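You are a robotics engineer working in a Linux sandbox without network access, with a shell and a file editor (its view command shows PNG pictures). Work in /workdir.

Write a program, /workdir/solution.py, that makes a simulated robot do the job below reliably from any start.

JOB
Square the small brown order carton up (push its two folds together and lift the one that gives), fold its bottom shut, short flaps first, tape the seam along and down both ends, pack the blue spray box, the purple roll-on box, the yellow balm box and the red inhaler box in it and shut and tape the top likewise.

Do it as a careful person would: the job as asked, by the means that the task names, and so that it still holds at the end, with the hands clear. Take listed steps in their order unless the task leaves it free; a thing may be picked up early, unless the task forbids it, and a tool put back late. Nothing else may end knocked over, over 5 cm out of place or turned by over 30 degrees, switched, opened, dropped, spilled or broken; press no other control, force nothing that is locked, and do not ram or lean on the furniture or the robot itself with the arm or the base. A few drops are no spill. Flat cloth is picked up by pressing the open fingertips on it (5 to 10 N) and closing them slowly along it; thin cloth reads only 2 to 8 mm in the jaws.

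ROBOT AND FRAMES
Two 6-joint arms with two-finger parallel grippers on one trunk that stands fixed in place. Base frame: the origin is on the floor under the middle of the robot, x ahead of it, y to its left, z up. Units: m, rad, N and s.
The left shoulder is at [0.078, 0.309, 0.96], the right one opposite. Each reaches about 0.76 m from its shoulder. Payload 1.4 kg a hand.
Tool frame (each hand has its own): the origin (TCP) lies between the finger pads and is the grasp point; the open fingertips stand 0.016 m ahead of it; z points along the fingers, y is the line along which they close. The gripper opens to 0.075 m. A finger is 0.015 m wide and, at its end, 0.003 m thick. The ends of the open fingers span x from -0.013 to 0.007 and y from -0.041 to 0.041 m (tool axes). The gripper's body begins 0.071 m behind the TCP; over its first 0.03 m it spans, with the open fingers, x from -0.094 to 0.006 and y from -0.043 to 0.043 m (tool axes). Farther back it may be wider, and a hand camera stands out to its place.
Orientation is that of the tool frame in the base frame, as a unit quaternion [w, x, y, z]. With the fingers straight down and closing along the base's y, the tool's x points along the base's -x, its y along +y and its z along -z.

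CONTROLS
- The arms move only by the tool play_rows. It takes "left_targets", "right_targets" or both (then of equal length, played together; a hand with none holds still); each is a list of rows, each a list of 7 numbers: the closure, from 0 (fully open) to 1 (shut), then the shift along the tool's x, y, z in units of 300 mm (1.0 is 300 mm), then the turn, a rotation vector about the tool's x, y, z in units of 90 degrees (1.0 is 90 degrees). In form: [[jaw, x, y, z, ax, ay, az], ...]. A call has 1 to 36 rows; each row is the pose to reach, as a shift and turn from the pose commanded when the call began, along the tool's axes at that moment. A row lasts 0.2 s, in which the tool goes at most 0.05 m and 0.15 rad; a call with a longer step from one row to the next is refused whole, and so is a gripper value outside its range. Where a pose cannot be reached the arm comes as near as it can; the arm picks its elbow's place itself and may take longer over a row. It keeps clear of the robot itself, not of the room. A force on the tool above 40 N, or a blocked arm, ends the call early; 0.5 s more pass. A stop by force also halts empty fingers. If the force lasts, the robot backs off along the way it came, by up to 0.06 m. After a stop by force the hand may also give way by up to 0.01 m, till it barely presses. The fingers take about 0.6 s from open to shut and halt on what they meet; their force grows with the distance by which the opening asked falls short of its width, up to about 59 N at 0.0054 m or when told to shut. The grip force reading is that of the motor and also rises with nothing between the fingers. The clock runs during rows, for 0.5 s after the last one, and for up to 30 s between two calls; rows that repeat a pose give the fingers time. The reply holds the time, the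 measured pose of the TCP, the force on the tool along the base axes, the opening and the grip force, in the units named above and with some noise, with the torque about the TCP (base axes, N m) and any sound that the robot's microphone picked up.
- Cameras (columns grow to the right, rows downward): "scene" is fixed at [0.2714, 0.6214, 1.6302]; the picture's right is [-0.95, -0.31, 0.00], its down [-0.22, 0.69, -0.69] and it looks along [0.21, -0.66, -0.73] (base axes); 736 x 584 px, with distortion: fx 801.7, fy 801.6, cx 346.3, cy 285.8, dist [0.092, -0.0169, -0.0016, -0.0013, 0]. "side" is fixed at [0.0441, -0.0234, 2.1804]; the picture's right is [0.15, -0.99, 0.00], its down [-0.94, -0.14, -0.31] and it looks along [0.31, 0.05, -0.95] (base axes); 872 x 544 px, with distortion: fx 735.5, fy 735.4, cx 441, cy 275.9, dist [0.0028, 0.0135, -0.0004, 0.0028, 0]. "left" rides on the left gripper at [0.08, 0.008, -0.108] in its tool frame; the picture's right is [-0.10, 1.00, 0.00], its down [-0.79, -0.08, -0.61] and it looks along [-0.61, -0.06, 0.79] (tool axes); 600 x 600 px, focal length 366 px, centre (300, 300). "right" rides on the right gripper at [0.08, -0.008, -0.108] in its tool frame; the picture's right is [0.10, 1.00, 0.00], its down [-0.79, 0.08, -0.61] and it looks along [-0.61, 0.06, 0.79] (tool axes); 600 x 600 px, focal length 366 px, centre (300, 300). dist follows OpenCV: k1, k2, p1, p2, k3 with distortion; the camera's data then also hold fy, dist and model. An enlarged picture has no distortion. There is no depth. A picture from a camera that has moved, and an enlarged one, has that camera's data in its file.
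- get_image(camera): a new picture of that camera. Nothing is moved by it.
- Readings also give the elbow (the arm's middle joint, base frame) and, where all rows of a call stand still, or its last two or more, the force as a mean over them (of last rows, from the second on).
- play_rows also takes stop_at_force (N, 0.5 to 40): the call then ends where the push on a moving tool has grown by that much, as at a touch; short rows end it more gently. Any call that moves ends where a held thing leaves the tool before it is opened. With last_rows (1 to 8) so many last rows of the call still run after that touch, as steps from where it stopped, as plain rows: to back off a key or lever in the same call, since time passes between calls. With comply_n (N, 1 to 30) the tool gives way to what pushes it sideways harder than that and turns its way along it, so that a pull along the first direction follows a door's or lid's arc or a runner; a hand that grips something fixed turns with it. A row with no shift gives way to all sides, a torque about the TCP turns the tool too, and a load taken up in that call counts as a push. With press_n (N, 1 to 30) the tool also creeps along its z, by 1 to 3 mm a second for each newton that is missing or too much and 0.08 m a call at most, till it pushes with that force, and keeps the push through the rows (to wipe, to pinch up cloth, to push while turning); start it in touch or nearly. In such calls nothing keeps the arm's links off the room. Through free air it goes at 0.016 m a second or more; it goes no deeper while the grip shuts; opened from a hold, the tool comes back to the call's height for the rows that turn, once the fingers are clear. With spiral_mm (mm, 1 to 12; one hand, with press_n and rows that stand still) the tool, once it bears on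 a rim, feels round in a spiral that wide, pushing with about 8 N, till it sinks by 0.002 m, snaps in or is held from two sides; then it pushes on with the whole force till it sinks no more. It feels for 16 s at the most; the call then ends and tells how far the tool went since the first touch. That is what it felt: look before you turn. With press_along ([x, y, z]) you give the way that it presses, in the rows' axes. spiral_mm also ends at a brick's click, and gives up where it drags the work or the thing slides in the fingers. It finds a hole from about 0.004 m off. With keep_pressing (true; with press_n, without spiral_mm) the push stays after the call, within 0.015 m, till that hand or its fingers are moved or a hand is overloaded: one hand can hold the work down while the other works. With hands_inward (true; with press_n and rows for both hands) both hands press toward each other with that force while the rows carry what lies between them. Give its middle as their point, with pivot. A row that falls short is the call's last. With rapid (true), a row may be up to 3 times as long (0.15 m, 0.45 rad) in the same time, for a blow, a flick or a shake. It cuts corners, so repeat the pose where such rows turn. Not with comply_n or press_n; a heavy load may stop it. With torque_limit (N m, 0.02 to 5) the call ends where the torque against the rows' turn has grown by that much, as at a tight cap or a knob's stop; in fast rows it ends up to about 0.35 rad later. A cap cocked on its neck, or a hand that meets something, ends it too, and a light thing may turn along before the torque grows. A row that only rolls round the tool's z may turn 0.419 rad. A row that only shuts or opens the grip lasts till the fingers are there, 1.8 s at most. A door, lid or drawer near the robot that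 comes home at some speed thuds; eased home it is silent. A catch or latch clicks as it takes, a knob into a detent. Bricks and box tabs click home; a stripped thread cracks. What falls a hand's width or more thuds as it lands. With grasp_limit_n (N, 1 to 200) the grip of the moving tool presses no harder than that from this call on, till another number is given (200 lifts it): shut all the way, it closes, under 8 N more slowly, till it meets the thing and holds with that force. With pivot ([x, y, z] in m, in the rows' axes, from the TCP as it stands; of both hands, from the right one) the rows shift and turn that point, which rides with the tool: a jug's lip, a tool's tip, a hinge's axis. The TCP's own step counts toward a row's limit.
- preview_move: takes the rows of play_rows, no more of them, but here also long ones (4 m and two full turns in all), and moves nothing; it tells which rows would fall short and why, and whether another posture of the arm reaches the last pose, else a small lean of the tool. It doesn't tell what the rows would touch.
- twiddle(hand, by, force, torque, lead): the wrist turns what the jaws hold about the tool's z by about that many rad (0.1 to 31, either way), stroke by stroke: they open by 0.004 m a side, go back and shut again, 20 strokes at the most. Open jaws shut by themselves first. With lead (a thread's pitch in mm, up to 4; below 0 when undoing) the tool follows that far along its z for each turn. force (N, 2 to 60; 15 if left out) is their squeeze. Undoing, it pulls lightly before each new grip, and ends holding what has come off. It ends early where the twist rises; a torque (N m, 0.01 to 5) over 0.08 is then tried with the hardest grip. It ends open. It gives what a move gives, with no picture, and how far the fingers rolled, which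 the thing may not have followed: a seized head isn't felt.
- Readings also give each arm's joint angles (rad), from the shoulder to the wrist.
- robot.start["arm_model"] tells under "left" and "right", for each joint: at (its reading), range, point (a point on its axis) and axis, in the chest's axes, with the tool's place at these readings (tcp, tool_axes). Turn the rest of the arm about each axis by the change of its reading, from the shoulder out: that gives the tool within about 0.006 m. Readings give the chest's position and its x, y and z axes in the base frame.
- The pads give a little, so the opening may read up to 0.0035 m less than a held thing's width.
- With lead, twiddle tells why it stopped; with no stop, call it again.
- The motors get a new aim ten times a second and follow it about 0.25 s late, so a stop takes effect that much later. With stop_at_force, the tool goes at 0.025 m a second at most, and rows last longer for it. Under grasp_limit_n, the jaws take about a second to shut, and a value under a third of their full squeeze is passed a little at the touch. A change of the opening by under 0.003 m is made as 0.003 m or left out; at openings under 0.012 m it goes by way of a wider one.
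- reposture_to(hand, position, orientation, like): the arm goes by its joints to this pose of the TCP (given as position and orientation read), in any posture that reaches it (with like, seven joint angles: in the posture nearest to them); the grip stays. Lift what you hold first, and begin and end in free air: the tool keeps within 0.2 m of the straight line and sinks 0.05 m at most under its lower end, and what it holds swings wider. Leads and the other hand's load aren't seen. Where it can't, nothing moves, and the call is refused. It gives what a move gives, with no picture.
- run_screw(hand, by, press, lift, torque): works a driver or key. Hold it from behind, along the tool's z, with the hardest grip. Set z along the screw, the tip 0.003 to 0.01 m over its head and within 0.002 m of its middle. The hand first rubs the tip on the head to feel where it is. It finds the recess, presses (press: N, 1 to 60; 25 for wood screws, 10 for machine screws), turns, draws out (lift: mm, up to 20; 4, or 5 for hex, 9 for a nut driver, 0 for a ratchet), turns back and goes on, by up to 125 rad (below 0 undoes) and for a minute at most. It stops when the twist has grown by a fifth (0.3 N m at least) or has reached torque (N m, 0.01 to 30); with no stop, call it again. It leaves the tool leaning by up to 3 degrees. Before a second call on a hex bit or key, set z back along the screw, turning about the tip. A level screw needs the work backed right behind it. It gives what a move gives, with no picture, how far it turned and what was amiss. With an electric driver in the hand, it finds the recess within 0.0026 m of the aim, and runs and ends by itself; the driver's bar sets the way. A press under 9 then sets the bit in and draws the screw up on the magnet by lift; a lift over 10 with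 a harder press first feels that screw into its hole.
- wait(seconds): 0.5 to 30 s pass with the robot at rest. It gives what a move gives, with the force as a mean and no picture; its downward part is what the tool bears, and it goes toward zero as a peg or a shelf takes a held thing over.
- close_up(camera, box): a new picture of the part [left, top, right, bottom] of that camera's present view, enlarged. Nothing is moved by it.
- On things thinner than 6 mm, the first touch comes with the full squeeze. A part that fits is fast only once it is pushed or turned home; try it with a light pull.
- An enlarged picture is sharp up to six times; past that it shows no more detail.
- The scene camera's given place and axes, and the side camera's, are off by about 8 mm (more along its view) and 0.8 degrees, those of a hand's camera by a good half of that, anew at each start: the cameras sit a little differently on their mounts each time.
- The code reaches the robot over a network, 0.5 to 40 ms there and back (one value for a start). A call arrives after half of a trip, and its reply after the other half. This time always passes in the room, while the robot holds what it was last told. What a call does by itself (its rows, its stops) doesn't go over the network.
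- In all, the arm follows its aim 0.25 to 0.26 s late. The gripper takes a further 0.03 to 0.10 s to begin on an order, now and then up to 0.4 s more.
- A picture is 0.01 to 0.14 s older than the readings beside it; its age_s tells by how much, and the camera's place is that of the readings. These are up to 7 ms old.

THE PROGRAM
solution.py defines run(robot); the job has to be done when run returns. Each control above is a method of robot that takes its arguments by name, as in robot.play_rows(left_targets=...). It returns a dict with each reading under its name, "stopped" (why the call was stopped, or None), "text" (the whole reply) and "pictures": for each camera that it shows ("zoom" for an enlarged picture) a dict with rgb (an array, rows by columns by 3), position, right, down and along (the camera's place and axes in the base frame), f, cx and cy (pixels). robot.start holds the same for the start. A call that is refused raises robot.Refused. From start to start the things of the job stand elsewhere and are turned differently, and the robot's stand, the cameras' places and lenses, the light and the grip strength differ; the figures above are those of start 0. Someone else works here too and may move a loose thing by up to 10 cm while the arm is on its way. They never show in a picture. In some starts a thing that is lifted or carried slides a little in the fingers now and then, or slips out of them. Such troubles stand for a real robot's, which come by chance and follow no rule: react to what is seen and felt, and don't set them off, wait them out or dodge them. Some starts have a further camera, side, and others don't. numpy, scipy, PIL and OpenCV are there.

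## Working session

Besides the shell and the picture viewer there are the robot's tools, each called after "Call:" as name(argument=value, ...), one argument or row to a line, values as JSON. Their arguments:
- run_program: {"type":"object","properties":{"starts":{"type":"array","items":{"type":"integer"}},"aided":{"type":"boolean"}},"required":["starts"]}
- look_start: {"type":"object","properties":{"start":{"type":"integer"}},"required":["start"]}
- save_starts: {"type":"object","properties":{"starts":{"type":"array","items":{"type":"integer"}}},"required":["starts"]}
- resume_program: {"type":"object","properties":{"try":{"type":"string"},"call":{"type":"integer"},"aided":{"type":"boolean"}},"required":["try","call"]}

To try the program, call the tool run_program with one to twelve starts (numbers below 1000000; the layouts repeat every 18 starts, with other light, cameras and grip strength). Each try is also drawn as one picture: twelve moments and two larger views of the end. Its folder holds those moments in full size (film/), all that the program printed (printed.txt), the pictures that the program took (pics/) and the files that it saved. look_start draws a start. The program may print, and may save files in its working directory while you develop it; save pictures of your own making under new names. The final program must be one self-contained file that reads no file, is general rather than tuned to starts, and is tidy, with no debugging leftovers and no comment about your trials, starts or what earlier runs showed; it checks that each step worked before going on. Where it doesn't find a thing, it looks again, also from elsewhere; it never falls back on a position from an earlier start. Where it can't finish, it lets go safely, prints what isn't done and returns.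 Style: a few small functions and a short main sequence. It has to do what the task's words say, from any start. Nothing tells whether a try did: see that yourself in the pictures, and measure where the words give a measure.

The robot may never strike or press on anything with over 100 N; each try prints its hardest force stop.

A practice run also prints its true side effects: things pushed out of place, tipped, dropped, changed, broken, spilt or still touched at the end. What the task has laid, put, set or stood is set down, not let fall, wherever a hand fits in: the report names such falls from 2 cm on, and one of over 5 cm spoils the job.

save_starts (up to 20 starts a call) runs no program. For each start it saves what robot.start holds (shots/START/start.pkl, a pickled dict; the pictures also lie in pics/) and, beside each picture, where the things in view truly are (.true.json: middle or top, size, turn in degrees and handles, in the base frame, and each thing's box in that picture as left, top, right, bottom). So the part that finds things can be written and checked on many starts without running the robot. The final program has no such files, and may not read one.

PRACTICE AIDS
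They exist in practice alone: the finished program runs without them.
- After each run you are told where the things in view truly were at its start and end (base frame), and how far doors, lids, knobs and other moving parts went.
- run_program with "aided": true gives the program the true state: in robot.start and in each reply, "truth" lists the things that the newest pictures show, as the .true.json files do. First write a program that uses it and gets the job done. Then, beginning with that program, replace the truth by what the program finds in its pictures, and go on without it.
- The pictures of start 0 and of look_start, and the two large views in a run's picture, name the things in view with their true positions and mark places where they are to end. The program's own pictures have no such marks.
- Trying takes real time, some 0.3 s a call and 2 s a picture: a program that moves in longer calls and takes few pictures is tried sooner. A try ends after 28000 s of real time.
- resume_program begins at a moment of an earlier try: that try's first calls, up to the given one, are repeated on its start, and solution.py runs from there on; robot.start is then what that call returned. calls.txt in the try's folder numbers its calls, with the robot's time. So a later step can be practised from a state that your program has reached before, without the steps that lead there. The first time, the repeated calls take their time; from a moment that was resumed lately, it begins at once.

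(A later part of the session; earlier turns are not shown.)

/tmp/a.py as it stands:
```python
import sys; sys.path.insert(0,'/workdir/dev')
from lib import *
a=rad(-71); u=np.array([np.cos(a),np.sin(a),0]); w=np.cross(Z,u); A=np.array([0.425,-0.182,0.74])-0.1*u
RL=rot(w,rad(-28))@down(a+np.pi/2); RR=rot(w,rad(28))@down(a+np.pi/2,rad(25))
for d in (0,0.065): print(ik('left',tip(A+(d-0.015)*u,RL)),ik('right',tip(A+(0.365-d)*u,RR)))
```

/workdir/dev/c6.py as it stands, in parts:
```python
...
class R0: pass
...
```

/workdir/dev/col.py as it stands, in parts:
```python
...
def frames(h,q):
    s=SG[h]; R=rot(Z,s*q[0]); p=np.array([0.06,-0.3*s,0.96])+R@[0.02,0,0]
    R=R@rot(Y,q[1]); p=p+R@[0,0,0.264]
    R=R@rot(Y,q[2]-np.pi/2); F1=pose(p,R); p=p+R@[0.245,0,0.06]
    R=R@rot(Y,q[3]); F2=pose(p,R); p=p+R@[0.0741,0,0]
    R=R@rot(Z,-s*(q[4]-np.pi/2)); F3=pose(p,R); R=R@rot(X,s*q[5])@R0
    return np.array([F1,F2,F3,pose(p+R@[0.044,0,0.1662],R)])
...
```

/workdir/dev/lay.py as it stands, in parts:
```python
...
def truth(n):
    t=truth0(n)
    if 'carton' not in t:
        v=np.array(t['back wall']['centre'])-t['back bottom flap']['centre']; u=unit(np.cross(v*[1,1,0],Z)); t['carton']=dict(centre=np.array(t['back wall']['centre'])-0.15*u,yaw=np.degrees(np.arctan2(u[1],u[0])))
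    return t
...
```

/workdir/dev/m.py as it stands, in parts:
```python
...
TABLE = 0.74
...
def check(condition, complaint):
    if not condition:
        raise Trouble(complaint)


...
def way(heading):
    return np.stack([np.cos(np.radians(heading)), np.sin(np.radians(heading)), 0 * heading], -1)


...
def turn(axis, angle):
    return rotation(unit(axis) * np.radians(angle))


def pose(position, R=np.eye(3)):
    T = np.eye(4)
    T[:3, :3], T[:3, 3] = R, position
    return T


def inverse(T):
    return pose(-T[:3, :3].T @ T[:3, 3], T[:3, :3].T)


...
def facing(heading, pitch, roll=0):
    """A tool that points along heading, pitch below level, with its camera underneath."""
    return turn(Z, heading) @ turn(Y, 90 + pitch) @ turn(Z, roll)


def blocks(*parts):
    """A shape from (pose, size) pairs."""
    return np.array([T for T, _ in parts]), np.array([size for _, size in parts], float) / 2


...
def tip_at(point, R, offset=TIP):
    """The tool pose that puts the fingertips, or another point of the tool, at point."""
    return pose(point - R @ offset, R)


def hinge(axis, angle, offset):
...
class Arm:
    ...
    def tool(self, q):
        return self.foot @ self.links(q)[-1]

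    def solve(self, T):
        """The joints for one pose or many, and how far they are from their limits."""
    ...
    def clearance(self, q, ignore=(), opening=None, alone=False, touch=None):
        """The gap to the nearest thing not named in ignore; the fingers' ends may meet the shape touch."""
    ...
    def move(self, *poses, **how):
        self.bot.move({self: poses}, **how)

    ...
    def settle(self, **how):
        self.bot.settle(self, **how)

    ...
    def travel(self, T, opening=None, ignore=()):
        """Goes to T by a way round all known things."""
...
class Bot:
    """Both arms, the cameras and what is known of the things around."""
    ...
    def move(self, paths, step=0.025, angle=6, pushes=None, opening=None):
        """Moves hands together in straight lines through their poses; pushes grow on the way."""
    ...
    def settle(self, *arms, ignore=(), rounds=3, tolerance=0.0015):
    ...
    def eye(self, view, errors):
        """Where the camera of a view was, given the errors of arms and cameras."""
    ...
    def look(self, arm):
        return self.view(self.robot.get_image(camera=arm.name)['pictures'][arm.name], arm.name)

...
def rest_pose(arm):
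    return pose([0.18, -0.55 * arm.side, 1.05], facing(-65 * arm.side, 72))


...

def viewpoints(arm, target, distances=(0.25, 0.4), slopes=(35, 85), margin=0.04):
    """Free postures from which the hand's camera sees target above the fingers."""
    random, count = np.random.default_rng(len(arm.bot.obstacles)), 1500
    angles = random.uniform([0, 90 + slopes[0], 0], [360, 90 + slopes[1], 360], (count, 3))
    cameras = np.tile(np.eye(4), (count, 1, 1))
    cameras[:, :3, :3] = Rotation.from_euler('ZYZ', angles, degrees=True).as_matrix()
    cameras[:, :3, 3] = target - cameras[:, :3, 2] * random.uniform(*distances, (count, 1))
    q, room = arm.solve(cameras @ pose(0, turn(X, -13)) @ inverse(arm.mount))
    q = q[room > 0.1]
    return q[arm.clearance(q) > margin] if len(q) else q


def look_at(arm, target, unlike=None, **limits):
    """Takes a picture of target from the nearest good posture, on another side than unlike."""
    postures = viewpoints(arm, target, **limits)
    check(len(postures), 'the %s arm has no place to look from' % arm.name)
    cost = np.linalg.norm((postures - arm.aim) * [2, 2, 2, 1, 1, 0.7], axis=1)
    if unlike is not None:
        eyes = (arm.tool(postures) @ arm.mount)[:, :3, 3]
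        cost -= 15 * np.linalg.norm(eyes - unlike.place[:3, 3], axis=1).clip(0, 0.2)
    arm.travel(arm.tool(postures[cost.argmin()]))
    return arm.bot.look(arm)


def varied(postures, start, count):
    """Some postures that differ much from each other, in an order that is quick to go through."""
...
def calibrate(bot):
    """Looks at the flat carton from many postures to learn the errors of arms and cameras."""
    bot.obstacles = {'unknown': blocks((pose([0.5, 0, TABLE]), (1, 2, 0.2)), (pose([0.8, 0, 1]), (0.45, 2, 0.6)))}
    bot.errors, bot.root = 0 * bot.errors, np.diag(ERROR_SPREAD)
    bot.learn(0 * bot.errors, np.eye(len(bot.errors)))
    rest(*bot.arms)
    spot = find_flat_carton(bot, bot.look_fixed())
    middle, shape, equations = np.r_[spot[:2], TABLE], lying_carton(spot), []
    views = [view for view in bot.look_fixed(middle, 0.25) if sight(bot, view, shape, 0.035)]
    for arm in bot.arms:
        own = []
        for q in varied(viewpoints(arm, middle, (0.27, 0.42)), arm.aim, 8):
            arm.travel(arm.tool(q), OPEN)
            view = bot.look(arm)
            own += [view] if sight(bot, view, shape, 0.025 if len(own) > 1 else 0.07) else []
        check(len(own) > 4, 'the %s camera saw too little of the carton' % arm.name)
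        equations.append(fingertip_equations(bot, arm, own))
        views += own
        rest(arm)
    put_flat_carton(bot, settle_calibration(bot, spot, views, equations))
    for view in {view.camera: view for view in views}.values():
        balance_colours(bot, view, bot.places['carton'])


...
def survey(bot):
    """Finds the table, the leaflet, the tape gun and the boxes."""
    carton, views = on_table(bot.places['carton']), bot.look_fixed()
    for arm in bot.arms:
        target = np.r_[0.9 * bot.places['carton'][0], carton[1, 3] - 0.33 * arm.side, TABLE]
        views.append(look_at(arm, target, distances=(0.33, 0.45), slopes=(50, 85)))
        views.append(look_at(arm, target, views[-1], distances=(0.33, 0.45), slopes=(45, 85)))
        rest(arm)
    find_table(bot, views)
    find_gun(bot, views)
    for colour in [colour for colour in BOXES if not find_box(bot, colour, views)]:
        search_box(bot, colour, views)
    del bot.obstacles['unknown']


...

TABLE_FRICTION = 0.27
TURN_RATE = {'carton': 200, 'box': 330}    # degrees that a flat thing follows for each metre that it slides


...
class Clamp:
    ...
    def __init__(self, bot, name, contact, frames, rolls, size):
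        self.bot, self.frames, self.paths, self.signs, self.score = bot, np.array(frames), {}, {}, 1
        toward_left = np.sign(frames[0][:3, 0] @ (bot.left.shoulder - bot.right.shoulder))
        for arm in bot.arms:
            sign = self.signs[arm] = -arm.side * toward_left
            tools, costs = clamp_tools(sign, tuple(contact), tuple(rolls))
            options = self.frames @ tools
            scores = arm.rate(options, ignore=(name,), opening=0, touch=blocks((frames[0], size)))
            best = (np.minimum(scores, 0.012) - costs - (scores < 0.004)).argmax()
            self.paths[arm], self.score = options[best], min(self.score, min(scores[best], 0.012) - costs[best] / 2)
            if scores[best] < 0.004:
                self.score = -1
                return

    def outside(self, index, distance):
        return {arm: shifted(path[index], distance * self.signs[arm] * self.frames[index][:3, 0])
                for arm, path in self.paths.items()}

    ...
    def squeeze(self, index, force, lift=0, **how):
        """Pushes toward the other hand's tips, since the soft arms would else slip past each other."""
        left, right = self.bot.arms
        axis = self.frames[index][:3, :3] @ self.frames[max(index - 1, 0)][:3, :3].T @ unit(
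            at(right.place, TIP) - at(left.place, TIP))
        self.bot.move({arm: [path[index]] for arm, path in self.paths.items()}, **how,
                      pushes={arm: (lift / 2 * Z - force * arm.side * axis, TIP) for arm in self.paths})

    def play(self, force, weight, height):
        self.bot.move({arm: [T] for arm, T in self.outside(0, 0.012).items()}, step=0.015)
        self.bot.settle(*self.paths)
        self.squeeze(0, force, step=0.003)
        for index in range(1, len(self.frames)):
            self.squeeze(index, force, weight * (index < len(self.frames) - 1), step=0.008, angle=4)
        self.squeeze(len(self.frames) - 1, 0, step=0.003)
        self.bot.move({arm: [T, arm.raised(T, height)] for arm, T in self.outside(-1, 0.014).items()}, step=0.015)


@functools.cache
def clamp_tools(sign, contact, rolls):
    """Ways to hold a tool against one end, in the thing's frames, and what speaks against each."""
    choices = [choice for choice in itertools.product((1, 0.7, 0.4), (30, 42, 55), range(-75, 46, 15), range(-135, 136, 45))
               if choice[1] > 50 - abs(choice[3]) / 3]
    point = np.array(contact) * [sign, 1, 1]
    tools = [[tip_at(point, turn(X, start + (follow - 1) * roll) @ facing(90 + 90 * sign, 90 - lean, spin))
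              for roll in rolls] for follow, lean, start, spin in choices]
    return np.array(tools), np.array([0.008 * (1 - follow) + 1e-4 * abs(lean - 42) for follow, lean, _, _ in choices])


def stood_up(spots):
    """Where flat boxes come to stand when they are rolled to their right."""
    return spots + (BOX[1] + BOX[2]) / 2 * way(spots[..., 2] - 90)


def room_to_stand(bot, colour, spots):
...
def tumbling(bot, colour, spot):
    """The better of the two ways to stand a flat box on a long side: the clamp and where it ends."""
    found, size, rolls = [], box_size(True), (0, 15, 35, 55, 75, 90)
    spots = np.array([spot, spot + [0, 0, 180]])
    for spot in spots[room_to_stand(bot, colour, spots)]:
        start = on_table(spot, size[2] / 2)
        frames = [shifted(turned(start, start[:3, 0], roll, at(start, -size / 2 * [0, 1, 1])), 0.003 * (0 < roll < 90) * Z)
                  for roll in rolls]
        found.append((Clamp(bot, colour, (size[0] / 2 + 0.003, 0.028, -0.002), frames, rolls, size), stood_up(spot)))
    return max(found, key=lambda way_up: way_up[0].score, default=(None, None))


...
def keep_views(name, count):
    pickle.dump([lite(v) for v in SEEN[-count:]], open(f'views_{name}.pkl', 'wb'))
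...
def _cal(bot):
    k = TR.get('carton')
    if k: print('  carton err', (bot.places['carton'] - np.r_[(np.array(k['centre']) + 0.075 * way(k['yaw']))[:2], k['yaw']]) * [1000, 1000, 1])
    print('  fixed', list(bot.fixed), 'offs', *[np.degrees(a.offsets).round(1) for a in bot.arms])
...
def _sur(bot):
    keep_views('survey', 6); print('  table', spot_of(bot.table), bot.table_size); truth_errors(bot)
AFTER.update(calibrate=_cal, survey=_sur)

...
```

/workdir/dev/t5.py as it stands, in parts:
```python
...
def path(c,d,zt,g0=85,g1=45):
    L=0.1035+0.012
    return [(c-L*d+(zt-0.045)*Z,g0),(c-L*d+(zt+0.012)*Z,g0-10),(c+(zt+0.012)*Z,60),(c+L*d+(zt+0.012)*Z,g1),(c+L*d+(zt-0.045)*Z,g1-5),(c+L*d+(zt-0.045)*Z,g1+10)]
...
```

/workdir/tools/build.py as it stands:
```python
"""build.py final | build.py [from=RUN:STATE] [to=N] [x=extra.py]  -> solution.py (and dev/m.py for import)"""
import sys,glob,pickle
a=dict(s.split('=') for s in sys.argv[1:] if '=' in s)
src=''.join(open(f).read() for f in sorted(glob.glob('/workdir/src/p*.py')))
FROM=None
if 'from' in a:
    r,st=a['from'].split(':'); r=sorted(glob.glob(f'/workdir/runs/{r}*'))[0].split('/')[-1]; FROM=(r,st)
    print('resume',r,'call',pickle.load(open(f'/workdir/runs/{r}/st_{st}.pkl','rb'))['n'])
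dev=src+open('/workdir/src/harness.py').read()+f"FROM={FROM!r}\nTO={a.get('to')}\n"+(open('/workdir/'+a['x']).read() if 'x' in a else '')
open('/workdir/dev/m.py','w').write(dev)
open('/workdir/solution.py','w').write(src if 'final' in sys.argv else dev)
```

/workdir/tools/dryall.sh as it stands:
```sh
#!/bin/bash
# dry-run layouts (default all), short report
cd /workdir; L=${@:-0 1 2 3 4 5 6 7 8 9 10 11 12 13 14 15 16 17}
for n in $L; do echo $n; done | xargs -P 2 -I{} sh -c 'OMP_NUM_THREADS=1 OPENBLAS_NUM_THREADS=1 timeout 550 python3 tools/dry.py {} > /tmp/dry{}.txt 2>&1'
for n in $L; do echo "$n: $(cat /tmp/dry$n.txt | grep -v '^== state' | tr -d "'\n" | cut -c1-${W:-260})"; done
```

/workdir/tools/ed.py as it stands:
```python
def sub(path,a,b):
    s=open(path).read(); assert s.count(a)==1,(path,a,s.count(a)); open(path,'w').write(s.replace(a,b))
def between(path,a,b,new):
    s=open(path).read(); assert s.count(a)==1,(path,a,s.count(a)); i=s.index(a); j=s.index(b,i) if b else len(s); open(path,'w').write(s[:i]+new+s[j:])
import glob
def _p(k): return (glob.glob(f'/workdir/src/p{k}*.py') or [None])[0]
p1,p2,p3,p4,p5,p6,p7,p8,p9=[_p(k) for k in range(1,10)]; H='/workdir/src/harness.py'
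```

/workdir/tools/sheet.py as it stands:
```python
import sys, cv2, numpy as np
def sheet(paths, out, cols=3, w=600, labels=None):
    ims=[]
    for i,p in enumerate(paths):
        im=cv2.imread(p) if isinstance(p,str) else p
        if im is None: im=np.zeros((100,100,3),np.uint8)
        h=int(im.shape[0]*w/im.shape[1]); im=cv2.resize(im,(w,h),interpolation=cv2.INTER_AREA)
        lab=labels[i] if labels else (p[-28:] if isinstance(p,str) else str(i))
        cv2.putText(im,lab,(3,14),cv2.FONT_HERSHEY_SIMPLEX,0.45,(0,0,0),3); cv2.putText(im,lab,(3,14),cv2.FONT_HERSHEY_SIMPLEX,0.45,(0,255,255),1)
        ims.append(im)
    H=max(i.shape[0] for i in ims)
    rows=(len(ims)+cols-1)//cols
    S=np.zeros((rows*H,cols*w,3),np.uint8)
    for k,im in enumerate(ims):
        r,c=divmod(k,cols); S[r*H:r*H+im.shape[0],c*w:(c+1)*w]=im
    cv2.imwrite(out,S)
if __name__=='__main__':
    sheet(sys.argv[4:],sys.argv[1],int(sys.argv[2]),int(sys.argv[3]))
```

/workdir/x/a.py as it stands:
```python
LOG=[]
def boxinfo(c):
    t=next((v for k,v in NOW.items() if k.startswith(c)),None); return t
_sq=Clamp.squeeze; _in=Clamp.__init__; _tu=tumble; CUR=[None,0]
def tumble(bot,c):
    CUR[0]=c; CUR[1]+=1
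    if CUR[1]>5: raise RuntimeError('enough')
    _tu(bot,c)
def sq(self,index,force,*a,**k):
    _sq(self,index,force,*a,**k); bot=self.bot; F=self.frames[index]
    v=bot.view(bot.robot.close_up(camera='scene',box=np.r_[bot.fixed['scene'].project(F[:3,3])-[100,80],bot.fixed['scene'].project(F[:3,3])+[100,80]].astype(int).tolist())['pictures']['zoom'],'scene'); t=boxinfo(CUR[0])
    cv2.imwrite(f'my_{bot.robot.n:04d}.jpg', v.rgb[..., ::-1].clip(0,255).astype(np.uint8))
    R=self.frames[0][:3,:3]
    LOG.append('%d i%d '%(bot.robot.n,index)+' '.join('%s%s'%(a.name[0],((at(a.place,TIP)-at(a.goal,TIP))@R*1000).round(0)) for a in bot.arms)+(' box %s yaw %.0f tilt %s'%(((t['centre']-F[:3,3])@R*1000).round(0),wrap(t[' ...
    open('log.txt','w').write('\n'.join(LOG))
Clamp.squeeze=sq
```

Call:
resume_program(
  try="069_start3",
  call=136,
  aided=true,
)

```text
start 3: the program ran to its end; ended at 206 s after 4 calls; force stops 0; side effects: order pack is still touched; picture: runs/070_start3/film.png
truly, at the start (base frame, m): small brown order carton middle [0.395, -0.147, 0.742], turned -108.0 degrees; blue spray box middle [0.285, 0.301, 0.757], turned 43.0 degrees; small brown order carton inside top [0.35, -0.133, 0.818], turned -108.0 degrees; purple roll-on box middle [0.448, 0.285, 0.757], turned -118.0 degrees; yellow balm box middle [0.401, 0.141, 0.757], turned 2.0 degrees; red inhaler box middle [0.385, 0.06, 0.781], turned 4.0 degrees; small brown order carton left bottom flap middle [0.319, -0.097, 0.748], turned to 0.0 degrees (shut 90.0, open 0.0); small brown order carton front bottom flap middle [0.308, -0.12, 0.742], turned to 0.0 degrees (shut 90.0, open 0.0); small brown order carton left wall middle [0.403, -0.124, 0.748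], turned to 2.0 degrees (shut 90.0, open 0.0); small brown order carton back bottom flap middle [0.262, -0.262, 0.751], turned to 0.0 degrees (shut 90.0, open 0.0); small brown order carton right bottom flap middle [0.258, -0.287, 0.744], turned to -0.0 degrees (shut 90.0, open 0.0); small brown order carton back wall middle [0.349, -0.29, 0.751], turned to 178.0 degrees (shut 90.0, open 0.0); small brown order carton left top flap middle [0.486, -0.15, 0.748], turned to 0.0 degrees (shut 90.0, open 0.0); small brown order carton front top flap middle [0.482, -0.175, 0.742], turned to 0.0 degrees (shut 90.0, open 0.0); small brown order carton right wall middle [0.342, -0.314, 0.744], turned to 2.0 degrees (shut 90.0, open 0.0); carton leaflet middle [0.638, 0.12, 0.873], turned -90.0 degrees
truly, at the end (base frame, m): small brown order carton middle [0.341, -0.18, 0.742], turned -94.0 degrees; blue spray box middle [0.285, 0.301, 0.757], turned 43.0 degrees; small brown order carton inside top [0.294, -0.176, 0.818], turned -94.0 degrees; purple roll-on box middle [0.448, 0.285, 0.757], turned -118.0 degrees; yellow balm box middle [0.375, 0.018, 0.757], turned 80.0 degrees; red inhaler box middle [0.638, -0.4, 0.781], turned 1.0 degrees; small brown order carton left top flap middle [0.43, -0.161, 0.748], turned to 0.0 degrees (shut 90.0, open 0.0); small brown order carton left wall middle [0.343, -0.155, 0.748], turned to 2.0 degrees (shut 90.0, open 0.0); small brown order carton front top flap middle [0.432, -0.186, 0.742], turned to 0.1 degrees (shut 90.0, open 0.0); small brown order carton left bottom flap middle [0.256, -0.148, 0.748], turned to 0.0 degrees (shut 90.0, open 0.0); small brown order carton front bottom flap middle [0.25, -0.173, 0.742],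 turned to 0.1 degrees (shut 90.0, open 0.0); carton leaflet middle [0.638, 0.12, 0.873], turned -90.0 degrees; small brown order carton back top flap middle [0.421, -0.336, 0.751], turned to 0.0 degrees (shut 90.0, open 0.0); small brown order carton back wall middle [0.33, -0.329, 0.751], turned to 178.0 degrees (shut 90.0, open 0.0); small brown order carton right top flap middle [0.415, -0.361, 0.744], turned to -0.0 degrees (shut 90.0, open 0.0); small brown order carton right wall middle [0.328, -0.354, 0.744], turned to 2.0 degrees (shut 90.0, open 0.0)
truly, parts that move: small brown order carton left bottom flap turns from 90 (shut) to 0 (open) degrees: 0 at the start, 0 to 0 on the way, 0 at the end; small brown order carton front bottom flap turns from 90 (shut) to 0 (open) degrees: 0 at the start, 0 to 0.1 on the way, 0.1 at the end; small brown order carton left wall turns from 90 (shut) to 0 (open) degrees: 2 at the start, 2 to 2 on the way, 2 at the end; small brown order carton back bottom flap turns from 90 (shut) to 0 (open) degrees: 0 at the start, 0 to 0 on the way, 0 at the end; small brown order carton right bottom flap turns from 90 (shut) to 0 (open) degrees: -0 at the start, -0 to -0 on the way, 0 at the end; small brown order carton back wall turns from 90 (shut) to 0 (open) degrees: 178 at the start, 178 to 178 on the way, 178 at the end; small brown order carton left top flap turns from 90 (shut) to 0 (open) degrees: 0 at the start, 0 to 0 on the way, 0 at the end; small brown order carton front top flap turns from 90 (shut) to 0 (open) degrees: 0 at the start, 0 to 0.1 on the way, 0.1 at the end
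('l', array([409.,  76., 756.]), array([ 9.1,  5. , -2.9]), array([-0.138, -0.678, -0.722]), array([-0.983,  0.185,  0.014]))
('r', array([392., -50., 757.]), array([-6.5, -6.5,  2.1]), array([-0.06 ,  0.708, -0.704]), array([-0.889, -0.358, -0.285]))
```

```bash
cd /workdir; python3 tools/sheet.py v/a.png 2 750 runs/070_start3/my_*.jpg
```

```text
(no output)
```

View /workdir/v/a.png

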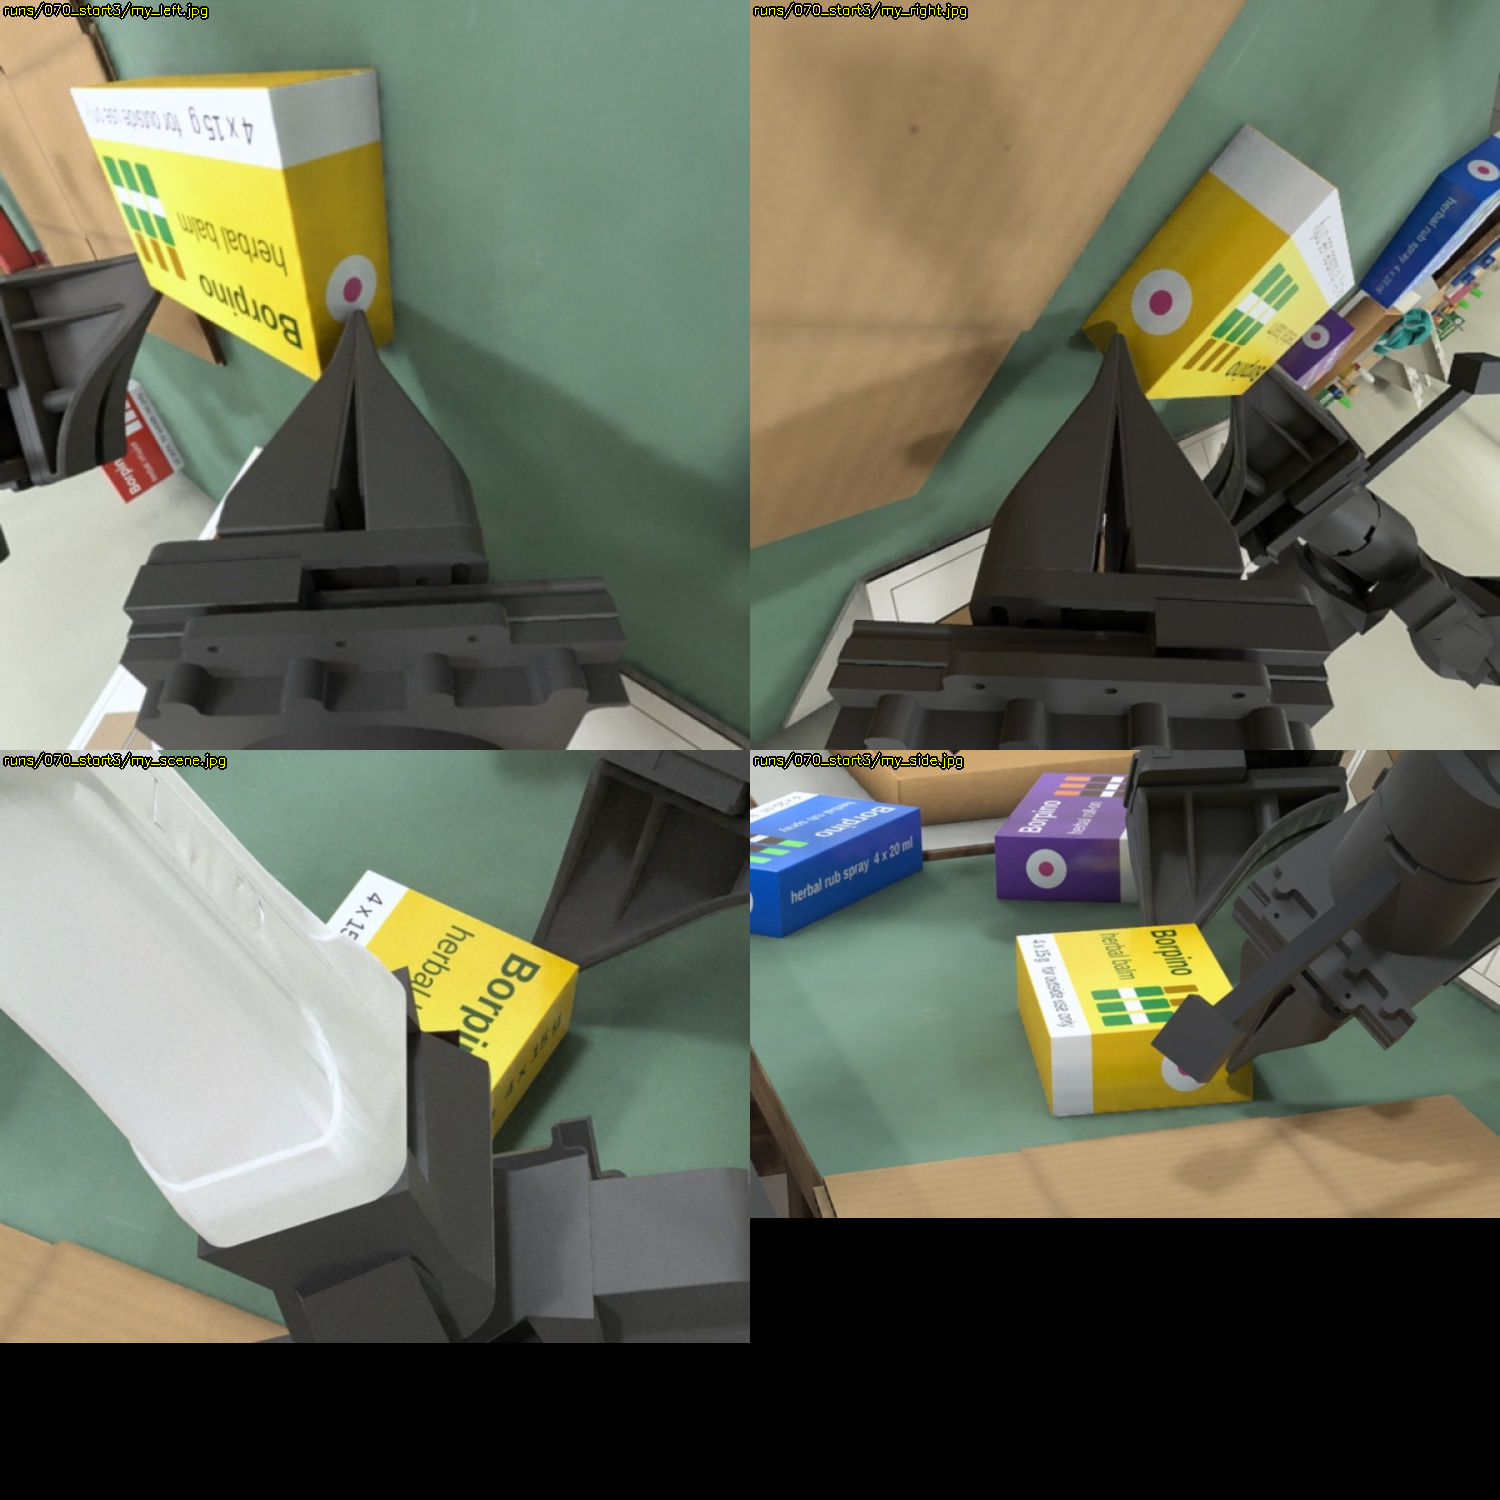

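```bash
cd /workdir; ls runs/069_start13/pics | grep left.png | head -9; python3 tools/sheet.py v/a.png 6 320 $(ls runs/069_start13/pics/*left.png | sed -n 2,9p) $(ls runs/069_start9/pics/*left.png | sed -n 2,9p)
```

```text
000_left.png
011_left.png
013_left.png
015_left.png
017_left.png
020_left.png
022_left.png
024_left.png
026_left.png
```

View /workdir/v/a.png

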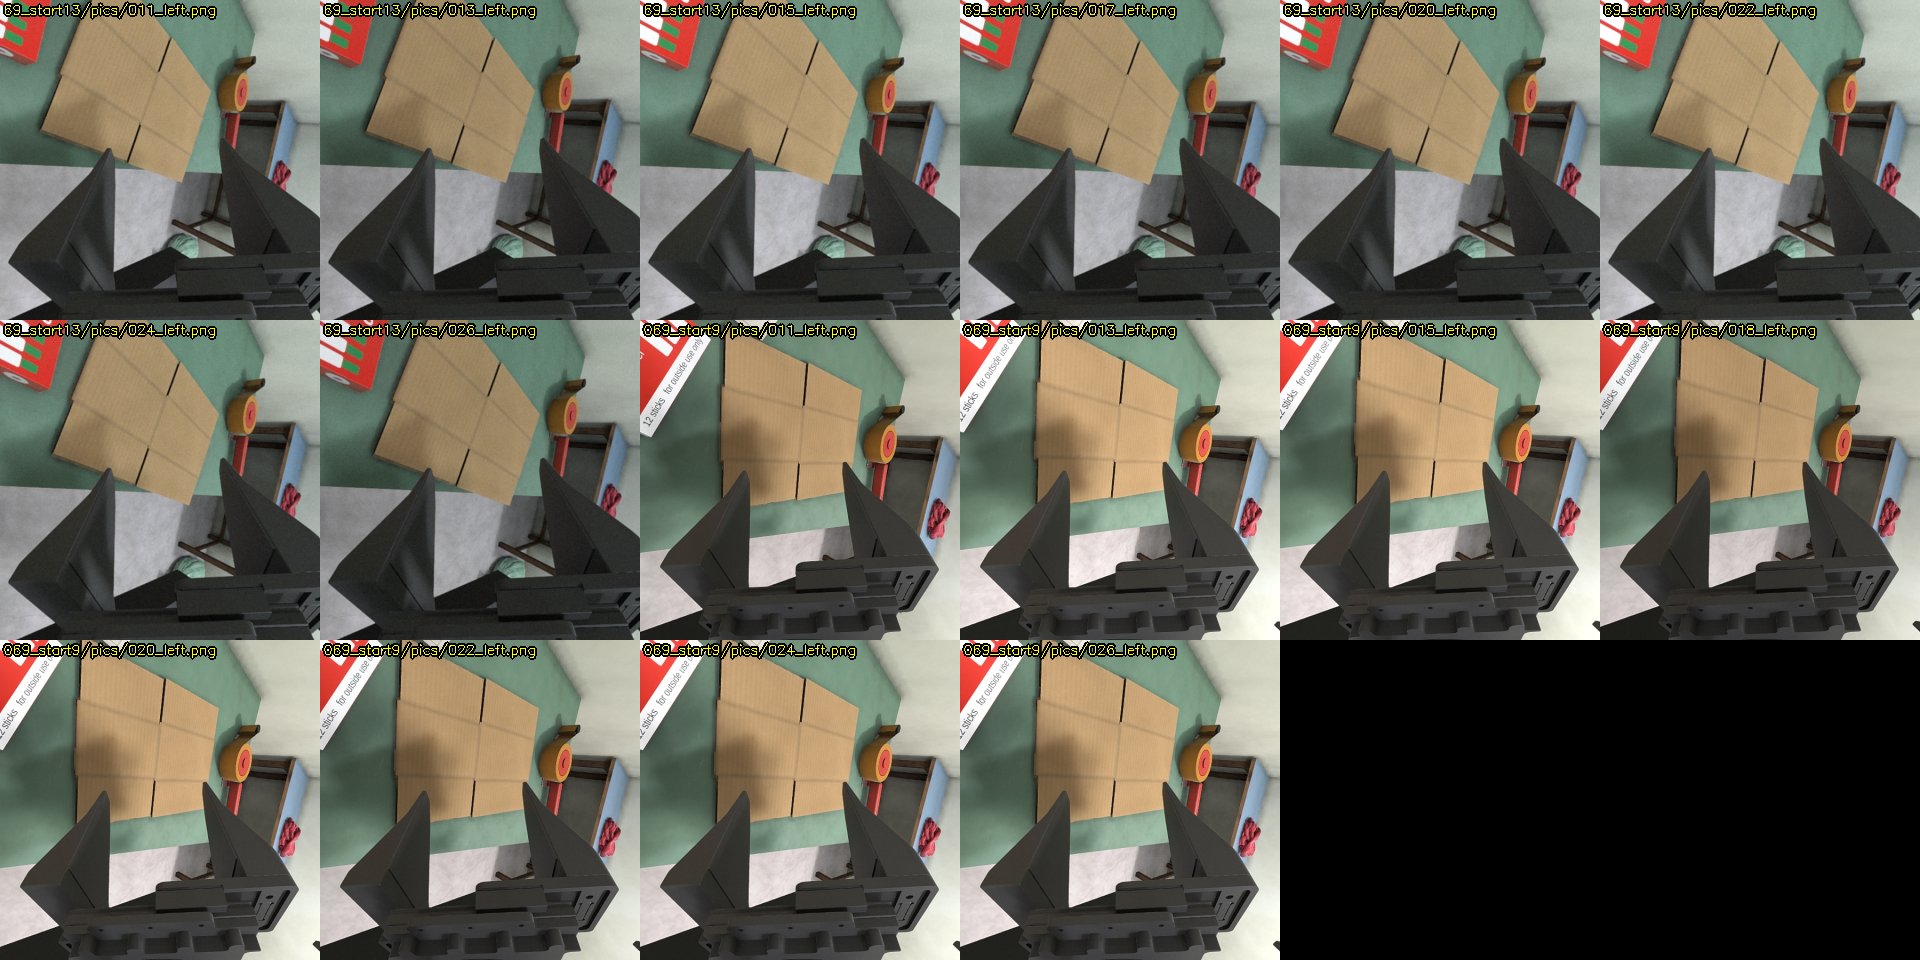

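```bash
cd /workdir; python3 - <<'E'
import sys; sys.path.insert(0,'tools')
from ed import *
between(p4,'def viewpoints(','def look_at',
'''def viewpoints(arm, target, distances=(0.25, 0.4), slopes=(35, 85), margin=0.04):
    """Free postures from which the hand's camera sees target above the fingers."""
    random, count = np.random.default_rng(len(arm.bot.heard) + int(arm.bot.readings['t'])), 8000
    angles = random.uniform([0, 90 + slopes[0], 0], [360, 90 + slopes[1], 360], (count, 3))
    cameras = np.tile(np.eye(4), (count, 1, 1))
    cameras[:, :3, :3] = Rotation.from_euler('ZYZ', angles, degrees=True).as_matrix()
    cameras[:, :3, 3] = target - cameras[:, :3, 2] * random.uniform(*distances, (count, 1))
    off_centre = hinge(0, random.uniform(-0.35, -0.15, count), 0) @ hinge(1, random.uniform(-0.2, 0.2, count), 0)
    q, room = arm.solve(cameras @ off_centre @ inverse(arm.mount))
    q = q[room > 0.1][:400]
    return q[arm.clearance(q) > margin] if len(q) else q


def many_viewpoints(arm, target, count):
    """Varied postures to see target from, as near and steep as the arm's reach allows."""
    for farthest, flattest in ((0.42, 35), (0.52, 28), (0.62, 22)):
        postures = viewpoints(arm, target, (0.27, farthest), (flattest, 85))
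        if len(postures) > 100:
            break
    check(len(postures) > count, 'the %s arm has no place to look from' % arm.name)
    return varied(postures, arm.aim, count)


''')
sub(p4,'np.random.default_rng(len(arm.bot.heard) + int(arm.bot.readings[\'t\']))',"np.random.default_rng(int(arm.bot.readings['t']))")
sub(p4,'varied(viewpoints(arm, middle, (0.27, 0.42)), arm.aim, 8)','many_viewpoints(arm, middle, 8)')
sub(p4,'''        views.append(look_at(arm, target, distances=(0.33, 0.45), slopes=(50, 85)))
        views.append(look_at(arm, target, views[-1], distances=(0.33, 0.45), slopes=(45, 85)))
''','''        for q in varied(viewpoints(arm, target, (0.33, 0.45), (45, 85)), arm.aim, 3 - arm.side):
            arm.travel(arm.tool(q))
            views.append(bot.look(arm))
''')
between(p5,'@functools.cache','def stood_up',
'''@functools.cache
def clamp_tools(sign, contact, rolls):
    """Ways to hold a tool against one end, in the thing's frames, and what speaks against each."""
    point, tools, costs = np.array(contact) * [sign, 1, 1], [], []
    for lean, spin in itertools.product((35, 45, 57), (-115, -90, -60, -30, 0, 30, 60, 90, 115)):
        R = facing(90 + 90 * sign, 90 - lean, spin)
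        ahead = -sign * R[0]
        tip = np.array([-0.001, 0, 0.016]) + [0.007, 0.003, 0] * np.clip(5 * ahead, -1, 1)
        if ((FINGER_ROOTS - tip) @ ahead).max() < -0.018:
            for follow, start in itertools.product((1, 0.7, 0.4), range(-75, 46, 15)):
                tools.append([tip_at(point, turn(X, start + (follow - 1) * roll) @ R, tip) for roll in rolls])
                costs.append(0.008 * (1 - follow) + 1e-4 * abs(lean - 45))
    return np.array(tools), np.array(costs)


''')
sub(p5,'TABLE_FRICTION = 0.27\n','TABLE_FRICTION = 0.27\nFINGER_ROOTS = np.array([[x, y, -0.05] for x in (0.006, -0.094) for y in (-0.024, 0.024)])\n')
sub(p5,'(size[0] / 2 + 0.003, 0.028, -0.002)','(size[0] / 2, 0.022, -0.002)')
sub(p5,'''        self.bot.settle(*self.paths)
        self.squeeze(0, force, step=0.003)
''','''        self.bot.settle(*self.paths)
        self.bot.move({arm: [T] for arm, T in self.outside(0, 0.002).items()}, step=0.004)
        self.squeeze(0, force, step=0.003)
''')
sub(H,"AFTER.update(calibrate=_cal,","def _cal0(bot): keep_views('cal',20); _cal(bot)\nAFTER.update(calibrate=_cal0,")
sub(H,"keep_views('survey', 6)","keep_views('survey', 8)")
E
python3 tools/build.py; cat > dev/c8.py <<'E'
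from c6 import *
for n in range(18):
    r=R0(); r.start=pickle.load(open(f'/workdir/shots/{n}/start.pkl','rb')); bot=Bot(r); k=lay.truth(n)['carton']; c=np.r_[(np.array(k['centre'])+0.075*way(k['yaw']))[:2],TABLE]
    bot.obstacles = {'unknown': blocks((pose([0.5, 0, TABLE]), (1, 2, 0.2)), (pose([0.8, 0, 1]), (0.45, 2, 0.6)))}
    for a in bot.arms: a.aim=a.solve(rest_pose(a))[0]
    print(n,c[:2],*[(a.name[0],[len(viewpoints(a,c,(0.27,f),(s,85))) for f,s in ((0.42, 35), (0.52, 28), (0.62, 22))],np.std(many_viewpoints(a,c,8),0).round(1),len(viewpoints(a,np.r_[0.9*c[0],c[1]-0.33*a.side,TABLE],(0.33, 0.45), (45, 85)))) for a in bot.arms])
E
cd dev; python3 c8.py | sed 's/array//g'
```

```text
0 [ 0.497 -0.284] ('l', [26, 88, 129], ([0.4, 0.4, 0.7, 0.5, 0.6, 1.4]), 265) ('r', [143, 166, 141], ([0.5, 0.3, 0.4, 0.4, 0.6, 1.5]), 253)
1 [ 0.518 -0.303] ('l', [14, 69, 117], ([0.4, 0.3, 0.6, 0.6, 0.6, 1.5]), 262) ('r', [115, 159, 138], ([0.5, 0.3, 0.4, 0.4, 0.6, 1.5]), 248)
2 [ 0.449 -0.253] ('l', [59, 121, 137], ([0.4, 0.3, 0.6, 0.6, 0.5, 1.4]), 290) ('r', [168, 163, 144], ([0.5, 0.4, 0.4, 0.3, 0.5, 1.5]), 300)
3 [ 0.372 -0.218] ('l', [90, 130, 116], ([0.4, 0.4, 0.6, 0.5, 0.6, 1.5]), 233) ('r', [159, 138, 136], ([0.5, 0.4, 0.4, 0.2, 0.3, 1.2]), 297)
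4 [ 0.51 -0.19] ('l', [67, 137, 150], ([0.4, 0.3, 0.5, 0.6, 0.6, 1.6]), 281) ('r', [114, 160, 136], ([0.5, 0.4, 0.5, 0.4, 0.6, 1.5]), 278)
5 [ 0.41 -0.19] ('l', [100, 134, 132], ([0.5, 0.4, 0.6, 0.5, 0.7, 1.4]), 266) ('r', [162, 155, 148], ([0.5, 0.3, 0.4, 0.4, 0.4, 1.3]), 296)
6 [ 0.453 -0.223] ('l', [75, 133, 137], ([0.4, 0.3, 0.6, 0.6, 0.6, 1.4]), 289) ('r', [162, 158, 135], ([0.5, 0.4, 0.5, 0.3, 0.6, 1.4]), 297)
7 [ 0.375 -0.281] ('l', [67, 109, 123], ([0.4, 0.3, 0.5, 0.4, 0.5, 1.2]), 261) ('r', [164, 148, 132], ([0.6, 0.3, 0.3, 0.2, 0.5, 1.4]), 312)
8 [ 0.256 -0.286] ('l', [59, 84, 95], ([0.5, 0.4, 0.5, 0.3, 0.5, 1.5]), 174) ('r', [64, 62, 61], ([0.6, 0.3, 0.2, 0.1, 0.3, 1.4]), 299)
9 [ 0.432 -0.373] ('l', [8, 55, 106], ([0.4, 0.2, 0.5, 0.5, 0.6, 1.5]), 274) ('r', [193, 178, 151], ([0.6, 0.4, 0.4, 0.3, 0.5, 1.4]), 282)
10 [ 0.51 -0.19] ('l', [67, 137, 149], ([0.4, 0.3, 0.6, 0.7, 0.5, 1.6]), 280) ('r', [114, 160, 136], ([0.5, 0.4, 0.5, 0.4, 0.6, 1.5]), 277)
11 [ 0.385 -0.317] ('l', [37, 105, 117], ([0.3, 0.2, 0.5, 0.4, 0.5, 1.3]), 273) ('r', [167, 155, 138], ([0.5, 0.4, 0.4, 0.2, 0.4, 1.4]), 316)
12 [ 0.46 -0.29] ('l', [31, 102, 127], ([0.4, 0.2, 0.5, 0.6, 0.6, 1.3]), 279) ('r', [168, 162, 143], ([0.5, 0.4, 0.5, 0.4, 0.5, 1.6]), 286)
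13 [ 0.46  -0.349] ('l', [14, 68, 107], ([0.3, 0.3, 0.7, 0.6, 0.5, 1.3]), 279) ('r', [168, 170, 149], ([0.5, 0.3, 0.5, 0.4, 0.5, 1.3]), 271)
14 [ 0.468 -0.233] ('l', [66, 128, 135], ([0.4, 0.3, 0.6, 0.5, 0.6, 1.3]), 284) ('r', [157, 164, 138], ([0.6, 0.4, 0.4, 0.3, 0.6, 1.4]), 288)
15 [ 0.508 -0.223] ('l', [48, 122, 148], ([0.4, 0.3, 0.7, 0.7, 0.6, 1.6]), 276) ('r', [121, 154, 136], ([0.5, 0.3, 0.4, 0.4, 0.6, 1.4]), 272)
16 [ 0.441 -0.257] ('l', [59, 117, 142], ([0.3, 0.3, 0.5, 0.4, 0.5, 1.3]), 291) ('r', [162, 163, 148], ([0.5, 0.3, 0.4, 0.3, 0.5, 1.4]), 307)
17 [ 0.46 -0.24] ('l', [67, 125, 137], ([0.4, 0.3, 0.6, 0.5, 0.5, 1.3]), 288) ('r', [165, 161, 138], ([0.5, 0.4, 0.4, 0.3, 0.5, 1.5]), 294)
```

```bash
cd /workdir; python3 tools/build.py; W=130 tools/dryall.sh; sed -i 's/CUR\[1\]>5/CUR[1]>6/' x/a.py; python3 tools/build.py x=x/a.py
```

```text
0: FAILED at call 109 [store_boxes:1515, <genexpr>:1515, next_box_move:1501, tumbling:1342, __init__:1274] ValueError(matmul: Input o
1: t=857 calls=287 {arms: (0.127, [squeeze:1295]), trunkL: (0.021, [slide:1209]), trunkR: (0.032, [carry_box:1454]), roomL: (0.095, [
2: t=899 calls=315 {arms: (0.124, [squeeze:1295]), trunkL: (0.02, [squeeze:1295]), trunkR: (0.02, [squeeze:1295]), roomL: (0.077, [pl
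3: t=849 calls=287 {arms: (0.128, [squeeze:1295]), trunkL: (0.027, [slide:1209]), trunkR: (0.027, [hover:1288]), roomL: (0.201, [slid
4: FAILED at call 109 [store_boxes:1515, <genexpr>:1515, next_box_move:1501, tumbling:1342, __init__:1274] ValueError(matmul: Input o
5: t=831 calls=275 {arms: (0.126, [squeeze:1295]), trunkL: (0.022, [play:1306]), trunkR: (0.027, [hover:1288]), roomL: (0.175, [squee
6: t=792 calls=259 {arms: (0.128, [squeeze:1295]), trunkL: (0.03, [push:1612]), trunkR: (0.028, [pick_box:1430]), roomL: (0.128, [hov
7: t=832 calls=275 {arms: (0.126, [squeeze:1295]), trunkL: (0.023, [slide:1204]), trunkR: (0.009, [play:1299]), roomL: (0.089, [hover
8: t=876 calls=299 {arms: (0.049, [hover:1288]), trunkL: (0.025, [slide:1208]), trunkR: (0.011, [feel_table:1587]), roomL: (0.244, [s
9: t=841 calls=287 {arms: (0.124, [squeeze:1295]), trunkL: (0.011, [hover:1288]), trunkR: (0.014, [squeeze:1295]), roomL: (0.098, [re
10: t=819 calls=271 {arms: (0.128, [squeeze:1295]), trunkL: (0.021, [carry_box:1456]), trunkR: (0.021, [pick_box:1430]), roomL: (0.062
11: t=844 calls=287 {arms: (0.124, [squeeze:1295]), trunkL: (0.011, [squeeze:1295]), trunkR: (0.026, [squeeze:1295]), roomL: (0.09, [s
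12: t=795 calls=261 {arms: (0.128, [squeeze:1295]), trunkL: (0.021, [slide:1204]), trunkR: (0.026, [pick_box:1432]), roomL: (0.115, [r
13: t=802 calls=261 {arms: (0.129, [squeeze:1295]), trunkL: (0.022, [slide:1206]), trunkR: (0.021, [pick_box:1432]), roomL: (0.228, [r
14: t=825 calls=272 {arms: (0.129, [squeeze:1295]), trunkL: (0.023, [slide:1210]), trunkR: (0.024, [pick_box:1432]), roomL: (0.11, [ca
15: t=796 calls=261 {arms: (0.128, [squeeze:1295]), trunkL: (0.027, [slide:1208]), trunkR: (0.021, [pick_box:1430]), roomL: (0.07, [pi
16: t=745 calls=237 {arms: (0.129, [squeeze:1295]), trunkL: (0.024, [slide:1209]), trunkR: (0.022, [pick_box:1430]), roomL: (0.189, [s
17: t=851 calls=285 {arms: (0.129, [squeeze:1295]), trunkL: (0.024, [slide:1208]), trunkR: (0.028, [pick_box:1430]), roomL: (0.099, [r
```

```bash
cd /workdir; python3 - <<'E'
import sys; sys.path.insert(0,'tools')
from ed import *
sub(p5,"toward_left = np.sign(frames[0][:3, 0] @ (bot.left.shoulder - bot.right.shoulder))","toward_left = 1 if frames[0][1, 0] > 0 else -1")
E
python3 tools/build.py; W=130 tools/dryall.sh 0 4;  python3 tools/build.py x=x/a.py
```

```text
0: t=798 calls=259 {arms: (0.129, [squeeze:1295]), trunkL: (0.024, [slide:1204]), trunkR: (0.025, [pick_box:1430]), roomL: (0.061, [p
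4: t=795 calls=261 {arms: (0.128, [squeeze:1295]), trunkL: (0.021, [carry_box:1456]), trunkR: (0.027, [hover:1288]), roomL: (0.062, [
```

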